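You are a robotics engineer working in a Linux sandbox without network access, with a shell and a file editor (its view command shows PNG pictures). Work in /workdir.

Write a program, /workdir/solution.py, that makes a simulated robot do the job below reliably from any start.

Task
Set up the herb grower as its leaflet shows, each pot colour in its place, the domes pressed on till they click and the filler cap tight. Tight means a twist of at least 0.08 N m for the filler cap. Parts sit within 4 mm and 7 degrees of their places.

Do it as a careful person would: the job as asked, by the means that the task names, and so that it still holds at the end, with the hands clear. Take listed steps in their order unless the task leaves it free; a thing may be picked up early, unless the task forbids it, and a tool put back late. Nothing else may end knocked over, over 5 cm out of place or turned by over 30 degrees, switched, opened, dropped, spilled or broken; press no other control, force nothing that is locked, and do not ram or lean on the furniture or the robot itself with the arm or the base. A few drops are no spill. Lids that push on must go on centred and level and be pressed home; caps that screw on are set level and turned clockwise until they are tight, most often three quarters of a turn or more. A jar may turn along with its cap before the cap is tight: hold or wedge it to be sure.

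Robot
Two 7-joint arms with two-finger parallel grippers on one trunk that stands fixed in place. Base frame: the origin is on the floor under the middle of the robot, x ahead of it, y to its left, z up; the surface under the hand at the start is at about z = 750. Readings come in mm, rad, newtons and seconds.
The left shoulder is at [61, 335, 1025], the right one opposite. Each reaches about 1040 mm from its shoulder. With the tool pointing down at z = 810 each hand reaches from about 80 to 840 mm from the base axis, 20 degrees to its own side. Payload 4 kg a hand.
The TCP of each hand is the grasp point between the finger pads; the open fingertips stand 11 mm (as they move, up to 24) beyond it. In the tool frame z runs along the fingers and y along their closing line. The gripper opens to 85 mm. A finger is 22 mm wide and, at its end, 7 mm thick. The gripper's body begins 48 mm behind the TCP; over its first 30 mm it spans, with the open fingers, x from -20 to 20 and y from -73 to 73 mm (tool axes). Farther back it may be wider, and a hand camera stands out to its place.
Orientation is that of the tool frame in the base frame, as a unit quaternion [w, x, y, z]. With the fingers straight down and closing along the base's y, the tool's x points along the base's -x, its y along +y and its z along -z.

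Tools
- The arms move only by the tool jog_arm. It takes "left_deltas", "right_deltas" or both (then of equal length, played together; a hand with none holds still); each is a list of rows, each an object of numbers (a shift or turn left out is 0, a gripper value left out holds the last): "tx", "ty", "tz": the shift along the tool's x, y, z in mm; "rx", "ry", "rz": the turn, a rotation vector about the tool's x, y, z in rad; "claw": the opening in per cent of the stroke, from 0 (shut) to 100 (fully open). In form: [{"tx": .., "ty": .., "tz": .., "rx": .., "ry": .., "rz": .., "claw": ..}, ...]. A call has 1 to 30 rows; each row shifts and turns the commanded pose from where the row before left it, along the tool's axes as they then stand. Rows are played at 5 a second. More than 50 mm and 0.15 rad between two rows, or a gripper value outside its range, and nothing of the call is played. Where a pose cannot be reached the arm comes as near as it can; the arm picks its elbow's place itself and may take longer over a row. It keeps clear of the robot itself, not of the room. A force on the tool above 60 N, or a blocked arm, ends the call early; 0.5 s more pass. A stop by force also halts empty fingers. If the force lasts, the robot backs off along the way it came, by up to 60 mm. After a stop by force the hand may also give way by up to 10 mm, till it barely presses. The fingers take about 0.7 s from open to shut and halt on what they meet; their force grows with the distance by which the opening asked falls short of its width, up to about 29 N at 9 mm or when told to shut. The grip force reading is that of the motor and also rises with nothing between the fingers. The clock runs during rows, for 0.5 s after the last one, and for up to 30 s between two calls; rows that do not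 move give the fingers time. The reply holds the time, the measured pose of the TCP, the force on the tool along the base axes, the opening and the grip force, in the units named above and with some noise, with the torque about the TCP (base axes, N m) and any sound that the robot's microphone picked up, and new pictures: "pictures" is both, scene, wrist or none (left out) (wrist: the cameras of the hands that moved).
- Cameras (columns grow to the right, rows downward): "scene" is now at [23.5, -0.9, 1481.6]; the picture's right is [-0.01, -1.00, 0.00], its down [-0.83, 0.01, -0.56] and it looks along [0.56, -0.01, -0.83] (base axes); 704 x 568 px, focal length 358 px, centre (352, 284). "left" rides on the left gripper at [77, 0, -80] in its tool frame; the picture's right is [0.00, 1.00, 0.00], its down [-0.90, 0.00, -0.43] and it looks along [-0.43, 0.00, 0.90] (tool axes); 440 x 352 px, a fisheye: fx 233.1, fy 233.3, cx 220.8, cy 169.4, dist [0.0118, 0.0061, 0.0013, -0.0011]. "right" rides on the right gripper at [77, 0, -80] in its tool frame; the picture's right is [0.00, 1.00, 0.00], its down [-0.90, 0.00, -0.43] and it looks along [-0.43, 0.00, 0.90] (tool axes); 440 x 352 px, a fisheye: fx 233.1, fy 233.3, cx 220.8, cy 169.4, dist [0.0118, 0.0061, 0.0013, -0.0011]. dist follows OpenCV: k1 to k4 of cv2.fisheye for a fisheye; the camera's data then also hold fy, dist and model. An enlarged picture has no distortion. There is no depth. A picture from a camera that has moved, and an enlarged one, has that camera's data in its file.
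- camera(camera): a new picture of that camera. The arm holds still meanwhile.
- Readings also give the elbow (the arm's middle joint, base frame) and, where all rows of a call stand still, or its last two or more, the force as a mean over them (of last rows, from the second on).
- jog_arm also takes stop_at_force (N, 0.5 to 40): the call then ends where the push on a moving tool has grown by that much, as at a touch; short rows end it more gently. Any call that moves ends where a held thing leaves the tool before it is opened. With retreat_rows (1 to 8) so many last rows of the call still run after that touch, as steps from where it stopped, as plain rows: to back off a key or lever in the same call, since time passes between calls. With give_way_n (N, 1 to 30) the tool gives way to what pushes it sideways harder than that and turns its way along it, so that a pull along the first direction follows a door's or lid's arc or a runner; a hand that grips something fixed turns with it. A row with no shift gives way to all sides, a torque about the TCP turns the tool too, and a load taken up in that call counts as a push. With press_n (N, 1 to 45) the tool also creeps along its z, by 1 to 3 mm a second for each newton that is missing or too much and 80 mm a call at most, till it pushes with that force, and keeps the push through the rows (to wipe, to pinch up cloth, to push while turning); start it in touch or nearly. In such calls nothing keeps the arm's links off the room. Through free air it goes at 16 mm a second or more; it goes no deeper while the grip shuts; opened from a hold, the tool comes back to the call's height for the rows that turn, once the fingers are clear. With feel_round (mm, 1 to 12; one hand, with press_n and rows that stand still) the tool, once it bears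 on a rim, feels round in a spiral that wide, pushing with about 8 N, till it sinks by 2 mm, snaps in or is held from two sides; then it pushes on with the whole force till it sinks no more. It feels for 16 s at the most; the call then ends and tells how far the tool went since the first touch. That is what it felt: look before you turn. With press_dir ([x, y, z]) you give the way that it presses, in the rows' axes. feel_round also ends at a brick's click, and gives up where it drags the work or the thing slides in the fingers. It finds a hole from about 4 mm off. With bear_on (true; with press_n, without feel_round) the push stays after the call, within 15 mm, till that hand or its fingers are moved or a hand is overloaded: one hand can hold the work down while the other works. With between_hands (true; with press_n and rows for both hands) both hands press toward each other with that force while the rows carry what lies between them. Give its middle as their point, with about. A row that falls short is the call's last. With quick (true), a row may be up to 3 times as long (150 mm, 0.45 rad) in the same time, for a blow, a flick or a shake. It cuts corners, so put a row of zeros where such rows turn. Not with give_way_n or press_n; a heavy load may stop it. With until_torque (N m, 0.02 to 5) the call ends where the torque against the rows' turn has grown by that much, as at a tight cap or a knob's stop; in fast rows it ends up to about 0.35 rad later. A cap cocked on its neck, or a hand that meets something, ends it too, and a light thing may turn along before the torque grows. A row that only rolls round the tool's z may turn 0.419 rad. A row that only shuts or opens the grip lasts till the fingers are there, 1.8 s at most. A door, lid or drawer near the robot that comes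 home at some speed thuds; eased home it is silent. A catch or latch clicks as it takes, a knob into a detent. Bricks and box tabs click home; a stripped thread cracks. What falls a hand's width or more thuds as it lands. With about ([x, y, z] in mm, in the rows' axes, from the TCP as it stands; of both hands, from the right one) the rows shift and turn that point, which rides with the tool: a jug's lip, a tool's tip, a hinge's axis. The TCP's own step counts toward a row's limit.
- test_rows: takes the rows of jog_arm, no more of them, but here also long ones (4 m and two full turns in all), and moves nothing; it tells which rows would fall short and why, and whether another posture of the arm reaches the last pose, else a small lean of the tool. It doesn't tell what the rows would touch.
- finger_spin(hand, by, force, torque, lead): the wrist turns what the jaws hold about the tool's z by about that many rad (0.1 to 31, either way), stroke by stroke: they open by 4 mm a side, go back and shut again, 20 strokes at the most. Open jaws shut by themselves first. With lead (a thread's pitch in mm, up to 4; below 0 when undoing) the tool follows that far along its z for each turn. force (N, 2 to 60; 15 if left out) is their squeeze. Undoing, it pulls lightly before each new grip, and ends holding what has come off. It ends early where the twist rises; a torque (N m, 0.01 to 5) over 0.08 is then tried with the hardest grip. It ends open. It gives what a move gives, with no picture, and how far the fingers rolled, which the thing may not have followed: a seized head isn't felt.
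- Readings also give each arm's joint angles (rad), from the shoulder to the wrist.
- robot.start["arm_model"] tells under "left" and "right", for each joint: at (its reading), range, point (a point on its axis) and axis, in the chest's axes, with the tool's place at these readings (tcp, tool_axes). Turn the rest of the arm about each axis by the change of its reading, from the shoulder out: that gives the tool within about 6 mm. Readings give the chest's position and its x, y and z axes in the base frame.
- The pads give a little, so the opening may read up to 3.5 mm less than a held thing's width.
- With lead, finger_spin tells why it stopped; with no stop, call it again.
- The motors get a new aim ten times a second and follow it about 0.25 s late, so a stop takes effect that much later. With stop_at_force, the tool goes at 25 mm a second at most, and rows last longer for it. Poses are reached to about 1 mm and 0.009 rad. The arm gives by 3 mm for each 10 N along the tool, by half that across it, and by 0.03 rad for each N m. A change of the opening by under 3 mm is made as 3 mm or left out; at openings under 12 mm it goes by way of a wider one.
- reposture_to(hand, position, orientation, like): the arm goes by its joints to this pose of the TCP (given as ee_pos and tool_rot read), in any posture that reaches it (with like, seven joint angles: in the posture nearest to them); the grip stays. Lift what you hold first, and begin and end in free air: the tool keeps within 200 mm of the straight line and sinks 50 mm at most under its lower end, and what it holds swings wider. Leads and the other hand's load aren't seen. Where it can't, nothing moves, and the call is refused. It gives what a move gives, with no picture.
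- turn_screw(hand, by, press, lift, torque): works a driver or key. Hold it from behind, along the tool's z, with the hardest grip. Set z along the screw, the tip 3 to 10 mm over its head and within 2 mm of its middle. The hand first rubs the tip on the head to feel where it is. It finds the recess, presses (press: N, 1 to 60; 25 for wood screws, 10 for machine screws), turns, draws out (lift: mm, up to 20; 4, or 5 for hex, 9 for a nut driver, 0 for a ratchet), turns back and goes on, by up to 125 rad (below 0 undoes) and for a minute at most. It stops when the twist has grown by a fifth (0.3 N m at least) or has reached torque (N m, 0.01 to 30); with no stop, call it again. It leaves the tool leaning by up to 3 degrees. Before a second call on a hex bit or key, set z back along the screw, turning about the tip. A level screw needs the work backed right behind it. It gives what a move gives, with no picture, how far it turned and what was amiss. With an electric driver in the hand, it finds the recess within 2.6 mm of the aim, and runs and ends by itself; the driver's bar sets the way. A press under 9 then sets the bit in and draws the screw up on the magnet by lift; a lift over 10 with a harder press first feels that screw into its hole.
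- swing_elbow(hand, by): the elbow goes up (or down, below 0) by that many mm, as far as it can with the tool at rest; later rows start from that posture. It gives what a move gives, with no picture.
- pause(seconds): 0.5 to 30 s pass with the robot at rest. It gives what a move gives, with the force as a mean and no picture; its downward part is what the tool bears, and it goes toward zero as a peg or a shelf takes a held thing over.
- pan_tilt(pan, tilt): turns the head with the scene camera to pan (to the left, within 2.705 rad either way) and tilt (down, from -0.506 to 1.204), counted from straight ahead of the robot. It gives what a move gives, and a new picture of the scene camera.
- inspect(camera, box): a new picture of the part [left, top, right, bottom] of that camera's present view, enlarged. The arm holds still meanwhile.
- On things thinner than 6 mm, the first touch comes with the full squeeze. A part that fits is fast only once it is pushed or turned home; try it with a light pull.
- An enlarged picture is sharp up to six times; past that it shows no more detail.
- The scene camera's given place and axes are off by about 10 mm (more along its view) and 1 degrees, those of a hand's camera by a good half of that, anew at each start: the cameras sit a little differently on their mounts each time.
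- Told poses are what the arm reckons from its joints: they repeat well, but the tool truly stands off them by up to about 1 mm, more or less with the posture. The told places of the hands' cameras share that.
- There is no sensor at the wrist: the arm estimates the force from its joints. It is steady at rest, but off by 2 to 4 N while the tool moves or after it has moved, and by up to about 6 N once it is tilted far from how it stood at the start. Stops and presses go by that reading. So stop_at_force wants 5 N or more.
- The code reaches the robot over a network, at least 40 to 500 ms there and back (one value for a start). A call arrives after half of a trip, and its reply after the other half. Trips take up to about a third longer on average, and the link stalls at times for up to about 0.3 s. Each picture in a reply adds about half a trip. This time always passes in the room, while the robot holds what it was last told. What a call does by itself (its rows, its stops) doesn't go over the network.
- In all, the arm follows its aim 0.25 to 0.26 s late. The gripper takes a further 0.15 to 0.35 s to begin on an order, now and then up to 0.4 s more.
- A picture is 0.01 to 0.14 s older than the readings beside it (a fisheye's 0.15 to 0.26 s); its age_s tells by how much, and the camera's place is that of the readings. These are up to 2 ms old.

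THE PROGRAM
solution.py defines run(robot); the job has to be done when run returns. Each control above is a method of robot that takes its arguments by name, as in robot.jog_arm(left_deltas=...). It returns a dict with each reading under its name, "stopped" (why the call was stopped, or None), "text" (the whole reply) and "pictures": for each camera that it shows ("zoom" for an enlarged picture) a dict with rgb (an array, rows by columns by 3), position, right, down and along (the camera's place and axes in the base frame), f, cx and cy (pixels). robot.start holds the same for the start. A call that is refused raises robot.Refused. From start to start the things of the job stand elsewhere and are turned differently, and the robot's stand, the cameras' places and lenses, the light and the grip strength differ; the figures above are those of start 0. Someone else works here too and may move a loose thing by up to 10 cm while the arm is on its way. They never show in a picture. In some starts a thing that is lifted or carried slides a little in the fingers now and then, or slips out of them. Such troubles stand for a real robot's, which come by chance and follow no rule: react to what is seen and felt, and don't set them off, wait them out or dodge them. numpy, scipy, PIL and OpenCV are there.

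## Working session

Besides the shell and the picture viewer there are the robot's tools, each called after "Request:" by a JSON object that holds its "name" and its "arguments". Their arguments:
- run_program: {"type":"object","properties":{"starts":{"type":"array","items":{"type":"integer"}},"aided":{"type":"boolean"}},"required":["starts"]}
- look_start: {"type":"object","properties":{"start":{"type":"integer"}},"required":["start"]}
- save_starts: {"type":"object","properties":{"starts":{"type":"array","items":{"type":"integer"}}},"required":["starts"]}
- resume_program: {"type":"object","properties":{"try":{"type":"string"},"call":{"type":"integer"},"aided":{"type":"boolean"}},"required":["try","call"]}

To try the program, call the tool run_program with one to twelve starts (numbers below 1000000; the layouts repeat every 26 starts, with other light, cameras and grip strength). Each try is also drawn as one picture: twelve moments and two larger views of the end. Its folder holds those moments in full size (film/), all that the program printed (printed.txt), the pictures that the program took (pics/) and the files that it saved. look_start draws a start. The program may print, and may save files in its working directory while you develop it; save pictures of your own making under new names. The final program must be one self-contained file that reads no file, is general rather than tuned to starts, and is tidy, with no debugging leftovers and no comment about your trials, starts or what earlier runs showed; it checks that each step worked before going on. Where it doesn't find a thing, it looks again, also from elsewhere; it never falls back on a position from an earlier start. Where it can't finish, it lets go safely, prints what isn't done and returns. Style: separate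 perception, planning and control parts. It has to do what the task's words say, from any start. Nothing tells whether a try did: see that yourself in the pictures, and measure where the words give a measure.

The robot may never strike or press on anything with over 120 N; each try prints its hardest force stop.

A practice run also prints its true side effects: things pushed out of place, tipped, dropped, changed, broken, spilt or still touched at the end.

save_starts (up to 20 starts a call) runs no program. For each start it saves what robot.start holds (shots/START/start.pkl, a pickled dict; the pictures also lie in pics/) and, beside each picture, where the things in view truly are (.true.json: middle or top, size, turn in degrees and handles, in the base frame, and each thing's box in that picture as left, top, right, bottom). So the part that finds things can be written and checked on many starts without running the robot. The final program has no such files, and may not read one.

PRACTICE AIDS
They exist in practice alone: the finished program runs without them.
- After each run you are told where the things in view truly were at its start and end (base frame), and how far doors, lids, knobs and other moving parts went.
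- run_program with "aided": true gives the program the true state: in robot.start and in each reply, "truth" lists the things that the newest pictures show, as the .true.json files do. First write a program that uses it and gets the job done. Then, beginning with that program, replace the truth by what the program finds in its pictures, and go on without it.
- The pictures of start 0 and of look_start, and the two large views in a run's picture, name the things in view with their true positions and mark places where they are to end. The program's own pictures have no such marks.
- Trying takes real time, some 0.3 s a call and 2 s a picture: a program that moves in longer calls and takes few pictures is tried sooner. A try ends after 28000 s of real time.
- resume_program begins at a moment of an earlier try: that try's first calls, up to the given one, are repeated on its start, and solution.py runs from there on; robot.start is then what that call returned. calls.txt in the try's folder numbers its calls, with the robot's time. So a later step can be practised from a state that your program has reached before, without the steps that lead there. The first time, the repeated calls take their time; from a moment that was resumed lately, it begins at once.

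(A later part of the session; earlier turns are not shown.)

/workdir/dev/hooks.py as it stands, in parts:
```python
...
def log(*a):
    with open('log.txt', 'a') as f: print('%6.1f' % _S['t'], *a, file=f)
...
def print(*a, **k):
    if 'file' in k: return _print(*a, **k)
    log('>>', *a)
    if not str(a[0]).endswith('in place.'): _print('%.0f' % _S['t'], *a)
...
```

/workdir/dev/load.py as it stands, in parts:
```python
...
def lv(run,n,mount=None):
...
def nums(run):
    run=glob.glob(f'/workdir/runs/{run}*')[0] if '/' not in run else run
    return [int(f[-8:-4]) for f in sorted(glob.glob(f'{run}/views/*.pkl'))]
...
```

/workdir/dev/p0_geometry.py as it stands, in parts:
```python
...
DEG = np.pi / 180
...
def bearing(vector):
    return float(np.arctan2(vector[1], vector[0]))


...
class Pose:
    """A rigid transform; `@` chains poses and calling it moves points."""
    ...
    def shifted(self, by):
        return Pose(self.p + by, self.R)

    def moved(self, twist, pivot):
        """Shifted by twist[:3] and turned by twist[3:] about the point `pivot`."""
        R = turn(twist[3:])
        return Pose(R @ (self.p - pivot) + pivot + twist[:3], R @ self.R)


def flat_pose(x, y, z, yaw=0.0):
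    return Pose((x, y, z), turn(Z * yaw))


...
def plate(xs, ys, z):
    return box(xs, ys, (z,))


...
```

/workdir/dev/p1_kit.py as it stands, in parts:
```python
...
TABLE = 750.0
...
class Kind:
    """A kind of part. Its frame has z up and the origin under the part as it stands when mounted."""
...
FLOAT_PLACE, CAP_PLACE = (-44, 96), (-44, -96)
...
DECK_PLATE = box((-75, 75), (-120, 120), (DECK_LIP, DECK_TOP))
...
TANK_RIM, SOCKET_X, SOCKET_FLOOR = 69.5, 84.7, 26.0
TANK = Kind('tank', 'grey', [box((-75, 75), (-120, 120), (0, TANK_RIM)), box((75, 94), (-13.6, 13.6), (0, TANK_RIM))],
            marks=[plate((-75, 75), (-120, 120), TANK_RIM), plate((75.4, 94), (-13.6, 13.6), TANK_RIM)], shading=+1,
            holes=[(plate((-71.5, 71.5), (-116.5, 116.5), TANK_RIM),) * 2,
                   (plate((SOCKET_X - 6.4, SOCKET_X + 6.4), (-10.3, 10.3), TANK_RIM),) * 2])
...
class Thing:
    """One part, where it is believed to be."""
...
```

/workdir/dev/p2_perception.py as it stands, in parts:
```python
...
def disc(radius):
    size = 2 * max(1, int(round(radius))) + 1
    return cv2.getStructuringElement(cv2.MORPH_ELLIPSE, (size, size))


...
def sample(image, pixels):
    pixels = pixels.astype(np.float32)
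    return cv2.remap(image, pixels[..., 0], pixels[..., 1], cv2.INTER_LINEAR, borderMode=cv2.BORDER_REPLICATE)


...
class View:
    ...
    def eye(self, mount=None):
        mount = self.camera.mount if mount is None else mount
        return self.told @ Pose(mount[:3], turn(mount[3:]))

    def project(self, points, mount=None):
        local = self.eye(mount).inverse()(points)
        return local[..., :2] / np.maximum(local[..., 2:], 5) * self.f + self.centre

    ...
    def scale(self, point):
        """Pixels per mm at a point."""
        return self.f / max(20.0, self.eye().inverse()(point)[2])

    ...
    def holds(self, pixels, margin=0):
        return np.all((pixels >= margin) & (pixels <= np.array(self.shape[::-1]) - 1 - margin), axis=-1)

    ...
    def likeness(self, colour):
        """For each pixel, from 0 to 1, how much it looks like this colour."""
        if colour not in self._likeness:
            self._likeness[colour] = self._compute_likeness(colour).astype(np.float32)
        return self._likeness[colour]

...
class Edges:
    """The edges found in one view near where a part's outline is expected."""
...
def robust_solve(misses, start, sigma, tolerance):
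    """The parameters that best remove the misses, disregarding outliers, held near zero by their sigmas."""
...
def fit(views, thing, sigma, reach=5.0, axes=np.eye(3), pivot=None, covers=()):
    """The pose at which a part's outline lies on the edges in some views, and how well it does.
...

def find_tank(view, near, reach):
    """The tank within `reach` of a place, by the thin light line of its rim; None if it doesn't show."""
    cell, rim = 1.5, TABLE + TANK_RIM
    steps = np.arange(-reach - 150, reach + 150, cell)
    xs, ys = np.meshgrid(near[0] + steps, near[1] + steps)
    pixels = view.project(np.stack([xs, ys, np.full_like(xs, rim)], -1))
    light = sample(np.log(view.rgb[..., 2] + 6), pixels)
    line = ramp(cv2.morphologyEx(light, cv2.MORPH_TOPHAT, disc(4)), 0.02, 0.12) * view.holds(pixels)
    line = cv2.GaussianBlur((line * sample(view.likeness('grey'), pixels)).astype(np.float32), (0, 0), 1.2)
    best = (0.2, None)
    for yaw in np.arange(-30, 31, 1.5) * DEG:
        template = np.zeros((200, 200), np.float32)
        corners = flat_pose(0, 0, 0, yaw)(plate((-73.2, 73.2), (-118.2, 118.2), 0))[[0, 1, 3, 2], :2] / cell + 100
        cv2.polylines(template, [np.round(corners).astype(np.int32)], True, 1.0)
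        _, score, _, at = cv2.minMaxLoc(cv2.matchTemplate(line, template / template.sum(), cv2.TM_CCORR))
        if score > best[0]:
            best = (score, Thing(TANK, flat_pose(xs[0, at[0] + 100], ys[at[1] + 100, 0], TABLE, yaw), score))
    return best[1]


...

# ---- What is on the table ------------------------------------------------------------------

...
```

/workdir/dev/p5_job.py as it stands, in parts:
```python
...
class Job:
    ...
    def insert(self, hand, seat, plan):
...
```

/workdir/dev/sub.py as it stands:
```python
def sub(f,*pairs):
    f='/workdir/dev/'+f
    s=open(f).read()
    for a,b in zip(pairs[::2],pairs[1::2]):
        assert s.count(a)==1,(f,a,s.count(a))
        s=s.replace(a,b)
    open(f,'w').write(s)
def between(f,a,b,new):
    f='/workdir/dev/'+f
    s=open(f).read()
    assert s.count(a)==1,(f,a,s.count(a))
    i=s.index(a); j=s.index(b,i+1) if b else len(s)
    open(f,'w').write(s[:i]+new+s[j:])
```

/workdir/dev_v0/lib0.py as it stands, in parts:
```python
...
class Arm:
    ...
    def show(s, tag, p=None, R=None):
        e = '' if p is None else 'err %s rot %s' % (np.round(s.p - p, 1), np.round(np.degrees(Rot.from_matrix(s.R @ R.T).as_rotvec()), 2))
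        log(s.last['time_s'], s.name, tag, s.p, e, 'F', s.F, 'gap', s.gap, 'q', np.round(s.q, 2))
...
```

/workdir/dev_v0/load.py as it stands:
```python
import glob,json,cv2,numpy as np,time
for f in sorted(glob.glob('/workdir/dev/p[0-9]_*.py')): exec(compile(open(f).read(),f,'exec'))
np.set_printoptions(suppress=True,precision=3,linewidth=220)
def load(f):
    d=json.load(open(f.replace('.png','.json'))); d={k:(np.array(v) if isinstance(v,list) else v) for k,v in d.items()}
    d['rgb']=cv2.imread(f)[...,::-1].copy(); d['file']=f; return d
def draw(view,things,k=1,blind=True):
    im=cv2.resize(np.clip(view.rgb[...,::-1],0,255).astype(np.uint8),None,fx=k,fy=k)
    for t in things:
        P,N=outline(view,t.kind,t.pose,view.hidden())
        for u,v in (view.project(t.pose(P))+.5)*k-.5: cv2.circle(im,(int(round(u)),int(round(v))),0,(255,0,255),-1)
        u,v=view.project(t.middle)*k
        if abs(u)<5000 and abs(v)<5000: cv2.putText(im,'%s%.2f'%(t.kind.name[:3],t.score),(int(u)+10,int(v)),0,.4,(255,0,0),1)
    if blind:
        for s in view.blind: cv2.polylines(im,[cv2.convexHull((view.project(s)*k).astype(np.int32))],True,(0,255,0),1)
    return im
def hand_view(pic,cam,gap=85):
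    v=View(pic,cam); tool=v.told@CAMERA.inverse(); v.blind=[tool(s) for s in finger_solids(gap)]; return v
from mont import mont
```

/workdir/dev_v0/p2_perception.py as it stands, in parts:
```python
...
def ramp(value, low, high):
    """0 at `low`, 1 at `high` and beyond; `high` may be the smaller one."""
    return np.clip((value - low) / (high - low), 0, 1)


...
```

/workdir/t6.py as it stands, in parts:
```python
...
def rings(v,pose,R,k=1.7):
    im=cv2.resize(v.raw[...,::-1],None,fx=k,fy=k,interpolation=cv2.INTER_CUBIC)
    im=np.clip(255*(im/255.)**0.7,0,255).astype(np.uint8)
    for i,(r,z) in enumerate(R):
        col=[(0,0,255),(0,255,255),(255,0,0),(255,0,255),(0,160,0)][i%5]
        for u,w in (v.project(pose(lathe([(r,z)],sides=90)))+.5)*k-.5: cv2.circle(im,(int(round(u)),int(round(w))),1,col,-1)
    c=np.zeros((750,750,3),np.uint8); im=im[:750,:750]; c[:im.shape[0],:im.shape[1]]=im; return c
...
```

View /workdir/tmp/a.png

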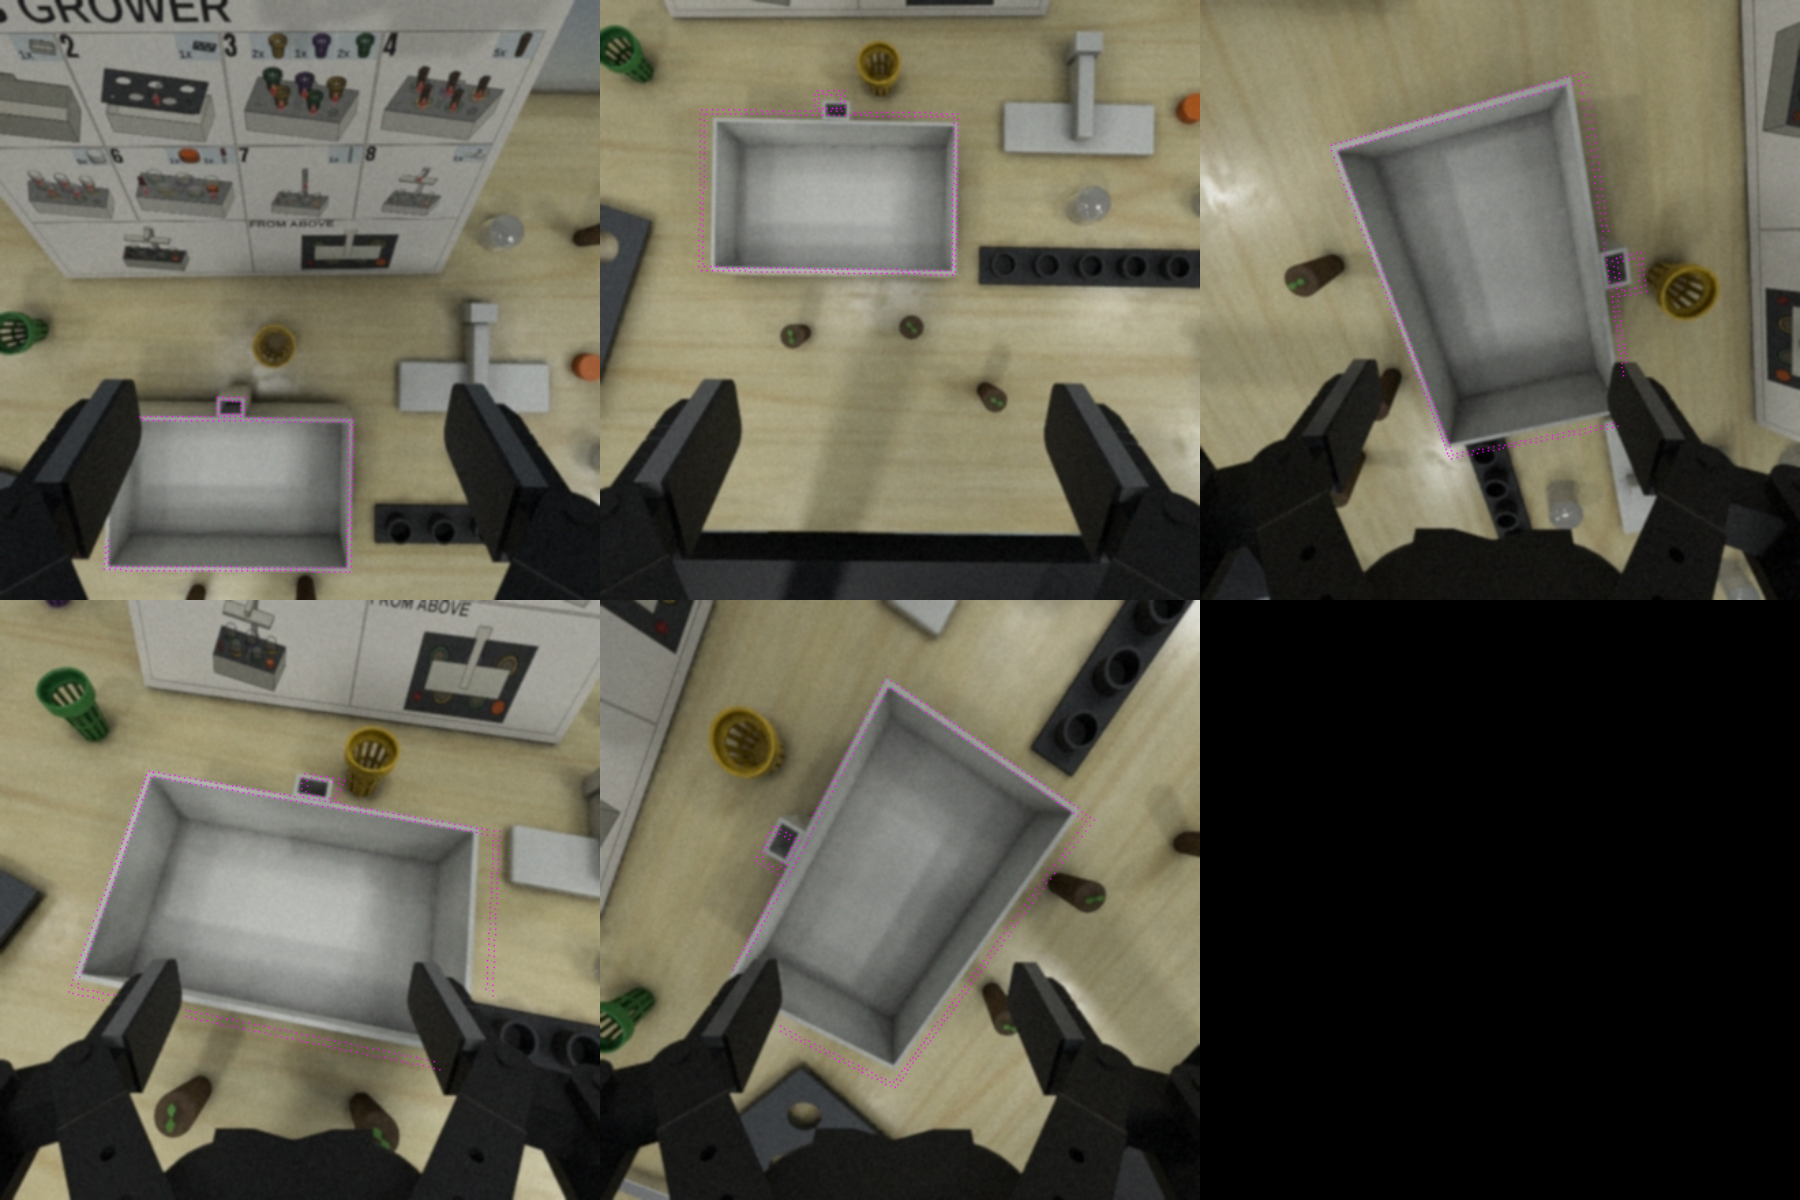

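```bash
cd /workdir && python3 - <<'EOF'
import sys; sys.path.insert(0,'dev')
from sub import *
between('p2_perception.py',"def find_tank(","# ---- What is on the table",'''def find_tank(view, near, reach, yaws):
    """The tank within `reach` of a place, by the thin light line of its rim; None if it doesn't show.

    Its rim is sought at several heights, since the camera may be nearer or farther than it is told to be.
    """
    cell, best = 1.5, (0.2, None)
    steps = np.arange(-reach - 150, reach + 150, cell)
    xs, ys = np.meshgrid(near[0] + steps, near[1] + steps)
    for floor in TABLE + np.arange(-21, 22, 7 if reach < 100 else 14):
        pixels = view.project(np.stack([xs, ys, np.full_like(xs, floor + TANK_RIM)], -1))
        light = sample(np.log(view.rgb[..., 2] + 6), pixels)
        line = ramp(cv2.morphologyEx(light, cv2.MORPH_TOPHAT, disc(4)), 0.02, 0.12) * view.holds(pixels)
        line = cv2.GaussianBlur((line * sample(view.likeness('grey'), pixels)).astype(np.float32), (0, 0), 1.2)
        for yaw in yaws:
            template = np.zeros((200, 200), np.float32)
            corners = flat_pose(0, 0, 0, yaw)(plate((-73.2, 73.2), (-118.2, 118.2), 0))[[0, 1, 3, 2], :2] / cell + 100
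            cv2.polylines(template, [np.round(corners).astype(np.int32)], True, 1.0)
            _, score, _, at = cv2.minMaxLoc(cv2.matchTemplate(line, template / template.sum(), cv2.TM_CCORR))
            if score > best[0]:
                best = (score, Thing(TANK, flat_pose(xs[0, at[0] + 100], ys[at[1] + 100, 0], floor, yaw), score))
    return best[1]


def calibrate(views, tank):
    """Solves for the tank's pose and for the mounts of the cameras of some views; gives the views that bear it out."""
    edges = []
    for view in views:
        seen = find_tank(view, tank.middle, 40, bearing(tank.pose.R[:, 0]) + np.arange(-3, 3.1, 1.5) * DEG)
        if seen:
            pose, quality = fit([view], seen, (5, 5, 10, 0.015, 0.015, 0.02), 5.0)
            if quality > 0.75:
                edges.append(Edges(view, TANK, pose, (), 2.0))
    cameras = list({e.view.camera.name: e.view.camera for e in edges}.values())
    sigma = np.r_[30, 30, 0.3, 0.05, np.tile([5, 5, 8, 0.012, 0.012, 0.012], len(cameras))]

    def posed(x):
        return tank.pose.moved(np.r_[x[:3], 0, 0, x[3]], tank.pose.p)

    def misses(x):
        return np.concatenate([e.misses(posed(x), x[4:].reshape(-1, 6)[cameras.index(e.view.camera)]) for e in edges])

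    tank.pose.p[2] = TABLE
    if edges:
        x = np.zeros(len(sigma))
        for tolerance in (100, 10, 3, 1):
            x = robust_solve(misses, x, sigma, tolerance)
        tank.pose = posed(x)
        for camera, mount in zip(cameras, x[4:].reshape(-1, 6)):
            camera.mount = mount
    return [e.view for e in edges if np.median(abs(e.misses(tank.pose))) < e.view.scale(tank.middle)]


''')
EOF
cat > t9.py <<'EOF'
import sys; sys.path.insert(0,'dev')
exec(open('dev/load.py').read())
for run in sys.argv[1:]:
    V=[lv(run,n) for n in nums(run)[:14]]
    for v in V: v.camera.mount=np.zeros(6)
    t0=time.process_time()
    T=[find_tank(v,v.eye().p,260,np.arange(-20,21,2)*DEG) for v in V[:4]]
    print(run,[t and (round(t.score,2),t.pose.p.round()) for t in T],time.process_time()-t0)
    tank=max(filter(None,T),key=lambda t:t.score)
    r=calibrate(V,tank)
    print(len(r),tank.pose.p,{v.camera.name:(v.camera.mount*[1,1,1,1e3,1e3,1e3]).round(1) for v in r},time.process_time()-t0)
    print([ '%.2f'%(np.median(abs(Edges(v,TANK,tank.pose,(),3).misses(tank.pose)))/v.scale(tank.middle)) for v in r])
EOF
python3 t9.py 011_start4 011_start3 011_start2 011_start0
cat > t7.py <<'EOF'
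exec(open('t6.py').read().split("if __name__")[0])
ims=[]
def dk(v):
    d=v.built[1]; t=[t for t in v.truth if 'deck' in t['name']][0]; print(d.middle,t['centre'],t['yaw']); return d
for r,n in (('011_start2',407),('011_start0',414)):
    v=lv(r,n); d=dk(v); ims.append(rings(v,d.pose@Pose((*CAP_PLACE,0)),[(11,12.5),(11,25.5),(8,25.5)]))
for r,n in (('011_start2',428),('011_start0',454)):
    v=lv(r,n); d=dk(v); t=[t for t in v.truth if 'deck' in t['name']][0]
    K=Kind('d','dark',[DECK_PLATE],shading=-1); th=Thing(K,d.pose.shifted((np.array(t['centre'])-d.middle)*(1,1,0)))
    p,q=fit([v],th,(3,3,0,0,0,.01),3,covers=[v.load]+v.built[2:]); print(q,p.p-th.pose.p,bearing(p.R[:,0]))
    v.raw=draw(v,[(Thing(K,p),M)])[...,::-1]
    ims.append(rings(v,p@Pose((*FLOAT_PLACE,0)),[(6.8,12.5),(6.8,8)]))
cv2.imwrite('tmp/a.png',np.vstack([np.hstack([i[:400] for i in ims[:2]]),np.hstack([i[:400] for i in ims[2:]])]))
EOF
python3 t7.py
```

```text
011_start4 [None, None, (0.37, array([947.,  -9., 757.])), (0.44, array([567., -97., 743.]))] 2.459635909
11 [565.01 -89.93 749.83] {'left': array([ 1.5,  1.3,  6.2,  4.8, -6.6, -4.5]), 'right': array([ -0.1,   2.4, -10.6,  13.9,  11.8, -13.9])} 3.9984500090000004
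['0.34', '0.39', '0.25', '0.33', '0.33', '0.44', '0.38', '0.38', '0.30', '0.24', '0.26']
011_start3 [None, None, (0.45, array([948.,   1., 757.])), (0.53, array([563., -42., 743.]))] 2.7935714789999997
9 [564.9  -39.95 749.97] {'left': array([  0.7,  -3.1,   0.1,  -7.1,   4.3, -15.4]), 'right': array([ -1.1,   0.5, -14.4,   0.8,   4.8, -10.6])} 4.419295009
['0.21', '0.39', '0.36', '0.24', '0.35', '0.68', '0.59', '0.31', '0.39']
011_start2 [None, None, (0.36, array([890., -27., 729.])), (0.46, array([565., -94., 743.]))] 2.5281054689999998
11 [564.81 -89.99 749.7 ] {'left': array([-2.4,  2.5,  0.6,  5.4,  3.8, -1.3]), 'right': array([ -4.5,   1.9,  -2.7,   8.5,  -0.8, -10.9])} 4.103609518999999
['0.18', '0.22', '0.13', '0.26', '0.31', '0.71', '0.35', '0.24', '0.27', '0.18', '0.20']
011_start0 [None, None, (0.44, array([927.,  71., 729.])), (0.53, array([569., -46., 757.]))] 2.204134700000001
10 [563.84 -40.52 749.96] {'left': array([  0. ,   0.8,   8.4,  -2.5, -10.4,  11.1]), 'right': array([-3.5, -0.9,  0.7,  8.4,  3.2, -3.5])} 3.8000413690000023
['0.42', '0.23', '0.37', '0.24', '0.20', '0.19', '0.40', '0.27', '0.18', '0.31']
[565.28 -89.91 826.69] [565.0, -90.0, 827.0] -90.0
[564.2  -41.02 826.86] [564.0, -40.0, 827.0] -90.0
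[565.28 -89.91 826.69] [557.0, -96.0, 827.0] -90.0
1.0 [-0.67 -1.29  0.  ] 0.004178784506520781
[564.2  -41.02 826.86] [560.0, -47.0, 827.0] -89.0
0.6428571428571429 [-1.86  1.08  0.  ] 0.00814113788813207
```

View /workdir/tmp/a.png

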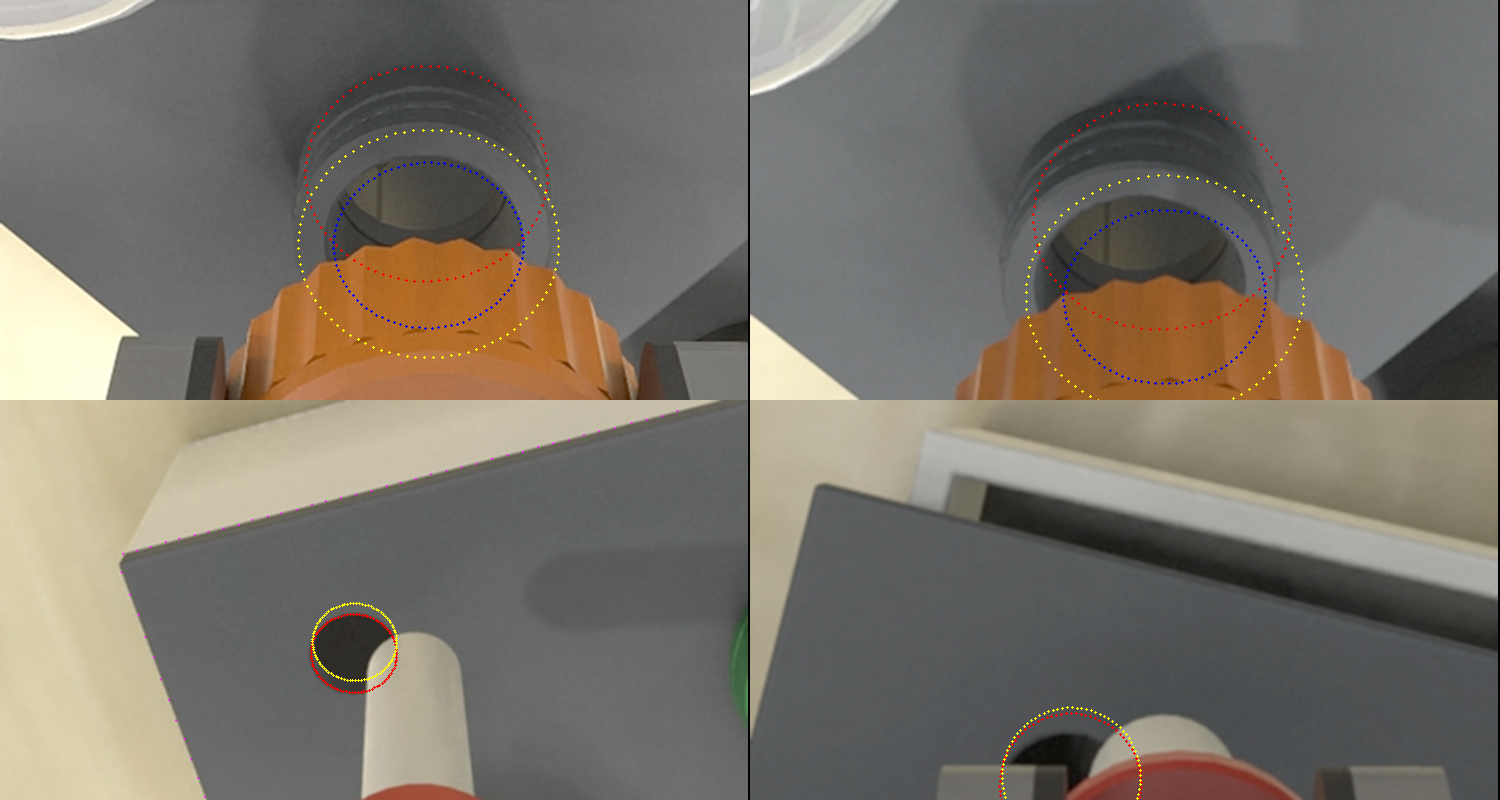

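```bash
cd /workdir; ls; ls dev; wc -l dev/p*.py; cat mk.sh res.sh lg.sh; nproc; free -g
```

```text
alltruth.py
col.py
dev
dev_v0
lg.sh
meas.py
meas2.py
mk.sh
mont.py
ovm.py
pics
res.sh
runs
shots
solution.py
start0
t1.py
t2.py
t3.py
t4.py
t5.py
t6.py
t7.py
t8.py
t9.py
tmp
dims.py
e1.py
e2.py
e3.py
e4.py
hooks.py
lib0.py
load.py
p0_geometry.py
p1_kit.py
p2_perception.py
p3_planning.py
p4_control.py
p5_job.py
sub.py
  119 dev/p0_geometry.py
  228 dev/p1_kit.py
  599 dev/p2_perception.py
  290 dev/p3_planning.py
  155 dev/p4_control.py
  243 dev/p5_job.py
 1634 total
#!/bin/sh
# usage: mk.sh [final | extra.py]
cd /workdir
if [ "$1" = final ]; then cat dev/p[0-9]_*.py > solution.py; else cat dev/p[0-9]_*.py dev/hooks.py $1 > solution.py; fi
python3 -c "import ast;ast.parse(open('solution.py').read())" && wc -l solution.py
#!/bin/sh
# res.sh run n [extra.py]: build solution.py that resumes from the saved state n of that run
cd /workdir; ./mk.sh $3; python3 -c "
import base64,glob
print('_STATE=%r'%base64.b64encode(open(glob.glob('runs/$1*/states/%04d.z'%$2)[0],'rb').read()))" >> solution.py
#!/bin/sh
# lg.sh run from_time to_time
awk -v a=$2 -v b=$3 '{t=$1+0; if ($1 ~ /^[0-9.]+$/) on=(t>=a && t<=b); if (on) print}' /workdir/runs/$1*/log.txt | sed -e 's/ q \[[^]]*\]//' -e "s/{'stop_at_force': 7.0}/saf/" -e 's/stopped in row \([0-9]*\) ([a-z]* hand): the force on the tool changed by as much as was asked/TOUCH\1/' -e 's/  */ /g' -e 's/jog_ //' | sed -e "s/; the commanded pose[^{]*/ /" -e "s/stopped in row /S/g" -e "s/the [a-z]* tool went since the first touch/went/" | cut -c1-${4:-200}
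2
               total        used        free      shared  buff/cache   available
Mem:               3           0           3           0           0           3
Swap:              0           0           0
```

```bash
cd /workdir; cat dev/p0*.py dev/p1*.py
```

```text
"""Sets up the herb grower as its leaflet shows.

The parts of this file, in order: geometry, the kit, perception, planning, control, the job.
Lengths are in mm and angles in rad; the base frame has x ahead, y to the left and z up.
"""
import copy
from functools import lru_cache

import cv2
import numpy as np
from scipy.spatial import ConvexHull
from scipy.spatial.transform import Rotation

# ======================================================================================
# Geometry
# ======================================================================================

X, Y, Z = np.eye(3)
DEG = np.pi / 180


def turn(vector):
    """The rotation matrix of a rotation vector."""
    return cv2.Rodrigues(np.asarray(vector, float))[0]


def turn_vector(matrix):
    return Rotation.from_matrix(matrix).as_rotvec()


def unit(vector):
    return vector / (np.linalg.norm(vector, axis=-1, keepdims=True) + 1e-12)


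def length(vector):
    return float(np.linalg.norm(vector))


def wrap(angle):
    return (angle + np.pi) % (2 * np.pi) - np.pi


def ramp(value, low, high):
    """0 at `low`, 1 at `high` and beyond; `high` may be the smaller one."""
    return np.clip((value - low) / (high - low), 0, 1)


def bearing(vector):
    return float(np.arctan2(vector[1], vector[0]))


def angle_between(a, b):
    return float(np.arctan2(length(np.cross(a, b)), a @ b))


def turn_onto(a, b):
    """The least rotation that takes direction a to direction b."""
    return turn(unit(np.cross(a, b)) * angle_between(a, b))


class Pose:
    """A rigid transform; `@` chains poses and calling it moves points."""

    def __init__(self, p=(0, 0, 0), R=np.eye(3)):
        self.p = np.array(p, float)
        self.R = np.array(R, float)

    def __matmul__(self, other):
        return Pose(self.R @ other.p + self.p, self.R @ other.R)

    def __call__(self, points):
        return np.asarray(points, float) @ self.R.T + self.p

    def inverse(self):
        return Pose(-self.R.T @ self.p, self.R.T)

    def shifted(self, by):
        return Pose(self.p + by, self.R)

    def moved(self, twist, pivot):
        """Shifted by twist[:3] and turned by twist[3:] about the point `pivot`."""
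        R = turn(twist[3:])
        return Pose(R @ (self.p - pivot) + pivot + twist[:3], R @ self.R)


def flat_pose(x, y, z, yaw=0.0):
    return Pose((x, y, z), turn(Z * yaw))


def box(xs, ys, zs):
    """The corners of a box."""
    return np.array([(x, y, z) for x in xs for y in ys for z in zs], float)


def plate(xs, ys, z):
    return box(xs, ys, (z,))


def lathe(profile, at=(0, 0), sides=48):
    """The vertices of a round convex solid from its (radius, height) pairs."""
    a = np.arange(sides) * 2 * np.pi / sides
    return np.vstack([np.c_[at[0] + r * np.cos(a), at[1] + r * np.sin(a), np.full(sides, float(z))]
                      for r, z in profile])


def faces(solid):
    """The planes (outward normal, offset) that bound a convex solid."""
    return np.unique(ConvexHull(solid).equations.round(5), axis=0)


def skin(solids, spacing):
    """Points all over the surface of some convex solids."""
    points = []
    for solid in solids:
        for corners in solid[ConvexHull(solid).simplices]:
            n = int(np.ceil(1.5 * np.linalg.norm(corners - np.roll(corners, 1, 0), axis=1).max() / spacing))
            points.append(np.array([(i, j, n - i - j) for i in range(n + 1) for j in range(n + 1 - i)]) @ corners / n)
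    points = np.vstack(list(solids) + points)
    return points[np.unique(np.round(points / spacing), axis=0, return_index=True)[1]]


# ======================================================================================
# The kit: the shapes of its parts, and their places as the leaflet shows them
# ======================================================================================

TABLE = 750.0


class Grip:
    """Where a part may be held, in the part's own frame."""

    def __init__(self, point, width, depth, axis=None, firm=True):
        self.point = np.array(point, float)     # midway between the pads
        self.width = width
        self.depth = depth                      # how far below the point the fingers reach
        self.axis = axis                        # the closing line; None for any line across a round part
        self.firm = firm                        # whether the part can be pushed home by it


class Kind:
    """A kind of part. Its frame has z up and the origin under the part as it stands when mounted."""

    def __init__(self, name, colour, solids, count=1, marks=None, holes=(), rings=(), grips=(), rests=None,
                 is_round=False, shading=None, alike=()):
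        self.name, self.colour, self.count = name, colour, count
        self.solids = solids                    # convex pieces that make up its body
        self.marks = marks or solids            # convex pieces whose outline shows in pictures
        self.holes = holes                      # pairs of the upper and lower edge of each hole
        self.rings = rings                      # circles round it that show from close by
        self.grips = grips
        self.is_round = is_round
        self.shading = shading                  # +1 / -1: its marks are lighter / darker than what borders them
        self.rests = rests or [np.eye(3)]       # the attitudes in which it can lie, the likeliest first
        self.points = np.vstack(solids)
        self.middle = (self.points.min(0) + self.points.max(0)) / 2
        self.size = float(np.ptp(self.points, axis=0).max())
        self.height = float(np.ptp(self.points[:, 2]))
        self.faces = [faces(solid) for solid in solids]
        self.skin = skin(solids, 8)
        if is_round:
            alike = [Z * yaw for yaw in np.arange(15, 360, 15) * DEG]
        self.symmetries = [Pose()] + [Pose().moved(np.r_[0, 0, 0, vector], self.middle) for vector in alike]

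    def squeezed(self, line, share):
        """This round kind as it looks while a grip along a line leaves it a share of its width."""
        across = np.cross(line, Z)
        squeeze = np.eye(3) + (1 - share) * (0.3 * np.outer(across, across) - np.outer(line, line))
        kind = copy.copy(self)
        kind.marks, kind.rings = ([points @ squeeze for points in group] for group in (self.marks, self.rings))
        return kind


def lying(rise):
    """The attitude of a round part on its side, its top end raised by this angle."""
    return turn(Y * (np.pi / 2 - rise))


POT_SHOULDER, POT_STEP, POT_TOP, POT_FLOOR = 39.5, 43.8, 51.0, 3.3


def pot_kind(colour, count):
    solids = [lathe([(13, 0), (18, POT_SHOULDER)]), lathe([(22, POT_SHOULDER), (22, POT_TOP - 1), (21, POT_TOP)])]
    return Kind(colour + ' pot', colour, solids, count, grips=[Grip((0, 0, 45.5), 44, 10.5)],
                rests=[np.eye(3), lying(12.7 * DEG), turn(Y * np.pi)], is_round=True)


POTS = {'green': pot_kind('green', 2), 'yellow': pot_kind('yellow', 2), 'purple': pot_kind('purple', 1)}
PLUG = Kind('plug', 'brown', [lathe([(9.8, 0), (12.5, 54)])], 5, grips=[Grip((0, 0, 48), 24.5, 11)],
            rests=[np.eye(3), lying(2.9 * DEG)], is_round=True)
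DOME = Kind('dome', 'clear', [lathe([(18.6, 0), (19, 1), (19, 31), (17, 34), (11, 36.3), (0, 37)])], 5,
            rings=[lathe([(19, z)]) for z in (9.4, 11.3, 30.3)],
            grips=[Grip((0, 0, 19), 38, 8.5)], rests=[np.eye(3), lying(0)], is_round=True)
CAP = Kind('filler cap', 'orange', [lathe([(15, 0), (15, 14)])], grips=[Grip((0, 0, 8), 30, 4.5)], is_round=True)
FLOAT_COLLAR = 50.0
FLOAT_HEAD = [lathe([(10.5, FLOAT_COLLAR), (10.5, 53.3)]), lathe([(7.5, 53.3), (7.5, 78), (5.5, 80)])]
FLOAT = Kind('level float', 'red', [lathe([(6, 0), (6, FLOAT_COLLAR)])] + FLOAT_HEAD, marks=FLOAT_HEAD,
             grips=[Grip((0, 0, 67), 15, 11)], rests=[np.eye(3), lying(5 * DEG)], is_round=True)
POLE_LENGTH = 190.0
POLE = Kind('lamp pole', 'grey', [box((-6, 6), (-10, 10), (0, POLE_LENGTH))], shading=+1, rests=[lying(0)],
            marks=[box((-6,), (-10, 10), (0, POLE_LENGTH))], alike=np.eye(3) * np.pi,
            grips=[Grip((0, 0, 150), 20, 5, Y), Grip((0, 0, 40), 20, 5, Y),
                   Grip((0, 0, 95), 20, 5, Y, firm=False)])
LAMP_SOCKET = 28.0
LAMP_BLOCKS = [((-111.5, -56.8), (-84.7, 84.7), (0, 8)), ((-99.5, -10.3), (-8.8, 8.8), (8, 25)),
               ((-10.3, 10.3), (-14.2, 14.2), (2, 31.8))]
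LAMP = Kind('lamp', 'grey', [box(*block) for block in LAMP_BLOCKS], shading=+1,
            marks=[plate(xs, ys, zs[1]) for xs, ys, zs in LAMP_BLOCKS],
            grips=[Grip((0, 0, 20), 28.4, 13, Y), Grip((-66, 0, 18), 17.6, 8.5, Y, firm=False),
                   Grip((-84, 30, 4), 54.7, 3, X, firm=False), Grip((-84, -30, 4), 54.7, 3, X, firm=False)])

# The deck's frame is the tank's but for its height: x runs to the back, where the socket is, and y to the left.
DECK_LIP, DECK_TOP, NECK_TOP = 8.0, 12.5, 24.0
POT_PLACES = [('green', (34.5, 75)), ('purple', (34.5, 0)), ('yellow', (34.5, -75)),
              ('yellow', (-32, 40)), ('green', (-32, -40))]
FLOAT_PLACE, CAP_PLACE = (-44, 96), (-44, -96)
DECK_HOLES = [(18.2, place) for _, place in POT_PLACES] + [(6.8, FLOAT_PLACE)]
DECK_PLATE = box((-75, 75), (-120, 120), (DECK_LIP, DECK_TOP))
DECK = Kind('pot deck', 'dark', [DECK_PLATE, box((-71, 71), (-116, 116), (0, DECK_LIP)),
                                 box((-35, -5), (-5, 5), (DECK_TOP, 31)),
                                 lathe([(11, DECK_TOP), (11, NECK_TOP)], CAP_PLACE)], shading=-1,
            marks=[DECK_PLATE], grips=[Grip((-20, 0, 23), 10, 8.5, Y)],
            holes=[(lathe([(r, DECK_TOP)], at), lathe([(r, DECK_LIP)], at)) for r, at in DECK_HOLES])
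TANK_RIM, SOCKET_X, SOCKET_FLOOR = 69.5, 84.7, 26.0
TANK = Kind('tank', 'grey', [box((-75, 75), (-120, 120), (0, TANK_RIM)), box((75, 94), (-13.6, 13.6), (0, TANK_RIM))],
            marks=[plate((-75, 75), (-120, 120), TANK_RIM), plate((75.4, 94), (-13.6, 13.6), TANK_RIM)], shading=+1,
            holes=[(plate((-71.5, 71.5), (-116.5, 116.5), TANK_RIM),) * 2,
                   (plate((SOCKET_X - 6.4, SOCKET_X + 6.4), (-10.3, 10.3), TANK_RIM),) * 2])
RACK_PLATE = 5.0
RACK = Kind('rack', 'dark', [box((-21.5, 21.5), (-142, 142), (0, RACK_PLATE))] +
            [lathe([(14, RACK_PLATE), (14, 18)], (0, y), 12) for y in (122, 72, 22, -28, -78)] +
            [lathe([(10, RACK_PLATE), (10, 25)], (0, -126), 12)],
            marks=[box((-21.5, 21.5), (-142, 142), (0, RACK_PLATE))], shading=-1)

KINDS = [RACK, DECK, LAMP, POLE, *POTS.values(), PLUG, CAP, FLOAT, DOME]


class Thing:
    """One part, where it is believed to be."""

    def __init__(self, kind, pose, score=1.0):
        self.kind, self.pose, self.score = kind, pose, score

    @property
    def middle(self):
        return self.pose(self.kind.middle)

    @property
    def upright(self):
        return self.pose.R[2, 2] > 0.95

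    @property
    def bottom(self):
        return self.pose(self.kind.points)[:, 2].min()

    @property
    def top(self):
        return self.pose(self.kind.points)[:, 2].max()

    def solids(self):
        return [self.pose(solid) for solid in self.kind.solids]

    def depth_of(self, points):
        """How deep each point lies inside this part; below zero outside it."""
        local = self.pose.inverse()(points)
        return np.max([-(local @ planes[:, :3].T + planes[:, 3]).max(-1) for planes in self.kind.faces], axis=0)

    def hides(self, eye, points):
        """Which points lie behind this part as seen from `eye`."""
        hidden = np.zeros(len(points), bool)
        inverse = self.pose.inverse()
        eye, rays = inverse(eye), (points - eye) @ self.pose.R
        for planes in self.kind.faces:
            outside, rate = planes[:, :3] @ eye + planes[:, 3] - 0.3, rays @ planes[:, :3].T
            crossing = -outside / np.where(rate == 0, 1e-9, rate)
            enters, leaves = np.where(rate < 0, crossing, 0).max(1), np.where(rate >= 0, crossing, 0.995).min(1)
            hidden |= enters < leaves
        return hidden


def resting(kind, attitude, yaw, xy, floor):
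    """The pose of a part that rests on a level floor with its middle over xy."""
    R = turn(Z * yaw) @ attitude
    middle = R @ kind.middle
    return Pose((xy[0] - middle[0], xy[1] - middle[1], floor - (kind.points @ R[2]).min()), R)


class Seat:
    """Where a part is to go: its pose on the part in another seat, and how it goes in."""

    def __init__(self, kind, base, offset, entry=0.0, drop=0.0, push=0.0):
        self.kind, self.base, self.offset = kind, base, offset
        self.entry = entry                      # how far above its seat the part can first touch something
        self.drop = drop                        # from how far above its seat it may be left to slide home
        self.push = push                        # the force that it is pressed home with
        self.part = None                        # the part in it, once that is mounted

    @property
    def carrier(self):
        return self.base and self.base.part

    @property
    def pose(self):
        return self.carrier.pose @ self.offset if self.base else self.offset


def leaflet():
    """The seats of the grower in the order of the leaflet's steps; the first is the tank's."""
    tank = Seat(TANK, None, Pose())
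    deck = Seat(DECK, tank, Pose((0, 0, TANK_RIM - DECK_LIP)), DECK_LIP)
    pots = [Seat(POTS[colour], deck, Pose((*place, DECK_TOP - POT_SHOULDER)), POT_SHOULDER, drop=14)
            for colour, place in POT_PLACES]
    plugs = [Seat(PLUG, pot, Pose((0, 0, POT_FLOOR)), POT_TOP - POT_FLOOR, drop=22) for pot in pots]
    domes = [Seat(DOME, pot, Pose((0, 0, POT_STEP)), 16, push=28) for pot in pots]
    cap = Seat(CAP, deck, Pose((*CAP_PLACE, DECK_TOP + 4)), NECK_TOP - DECK_TOP - 4, push=6)
    level = Seat(FLOAT, deck, Pose((*FLOAT_PLACE, DECK_TOP - FLOAT_COLLAR)), FLOAT_COLLAR, drop=14)
    pole = Seat(POLE, tank, Pose((SOCKET_X, 0, SOCKET_FLOOR)), TANK_RIM - SOCKET_FLOOR, push=15)
    lamp = Seat(LAMP, pole, Pose((0, 0, POLE_LENGTH - LAMP_SOCKET)), LAMP_SOCKET - 2, push=15)
    return [tank, deck, *pots, *plugs, *domes, cap, level, pole, lamp]


# ---- The hand, in the tool frame -------------------------------------------------------

STROKE = 85.0
CAMERA = Pose((77, 0, -80), np.array([[0, -0.9032, -0.4293], [1, 0, 0], [0, -0.4293, 0.9032]]))
HAND_BODY = [lathe([(36, -76), (46, -135), (47, -310)], sides=16), box((-64, -35), (-22, 22), (-128, -68)),
             box((35, 104), (-17, 17), (-114, -72)), box((35, 84), (-50, 50), (-168, -122))]


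def tip_reach(gap):
    """How far the fingertips stand beyond the TCP at this opening; they swing on links."""
    return float(np.sqrt(57.15 ** 2 - (gap / 2 - 5.2) ** 2) - 32.8)


def finger_solids(gap, tip=None):
    half, tip = gap / 2, tip_reach(gap) if tip is None else tip
    finger = np.vstack([plate((-11, 11), (half, half + 7), tip), plate((-11, 11), (half, half + 13), tip - 36)])
    link = np.vstack([plate((-14, 14), (half, half + 16), tip - 36), plate((-20, 20), (half - 4, half + 31), tip - 50),
                      plate((-20, 20), (0, max(half + 31, 50)), -78)])
    return [finger, finger * (1, -1, 1), link, link * (1, -1, 1), box((-20, 20), (-38, 38), (-78, -48))]


@lru_cache(maxsize=None)
def hand_skin(gap, width):
    """Points on the hand, its body padded, its fingers this far apart and as far out as when they hold that width."""
    solids = finger_solids(gap, tip_reach(width))
    body = [solid + 7 * np.sign(solid - solid.mean(0)) for solid in HAND_BODY]
    return np.vstack([skin(solids[:2], 4), skin(solids[2:], 9), skin(body, 14)])
```

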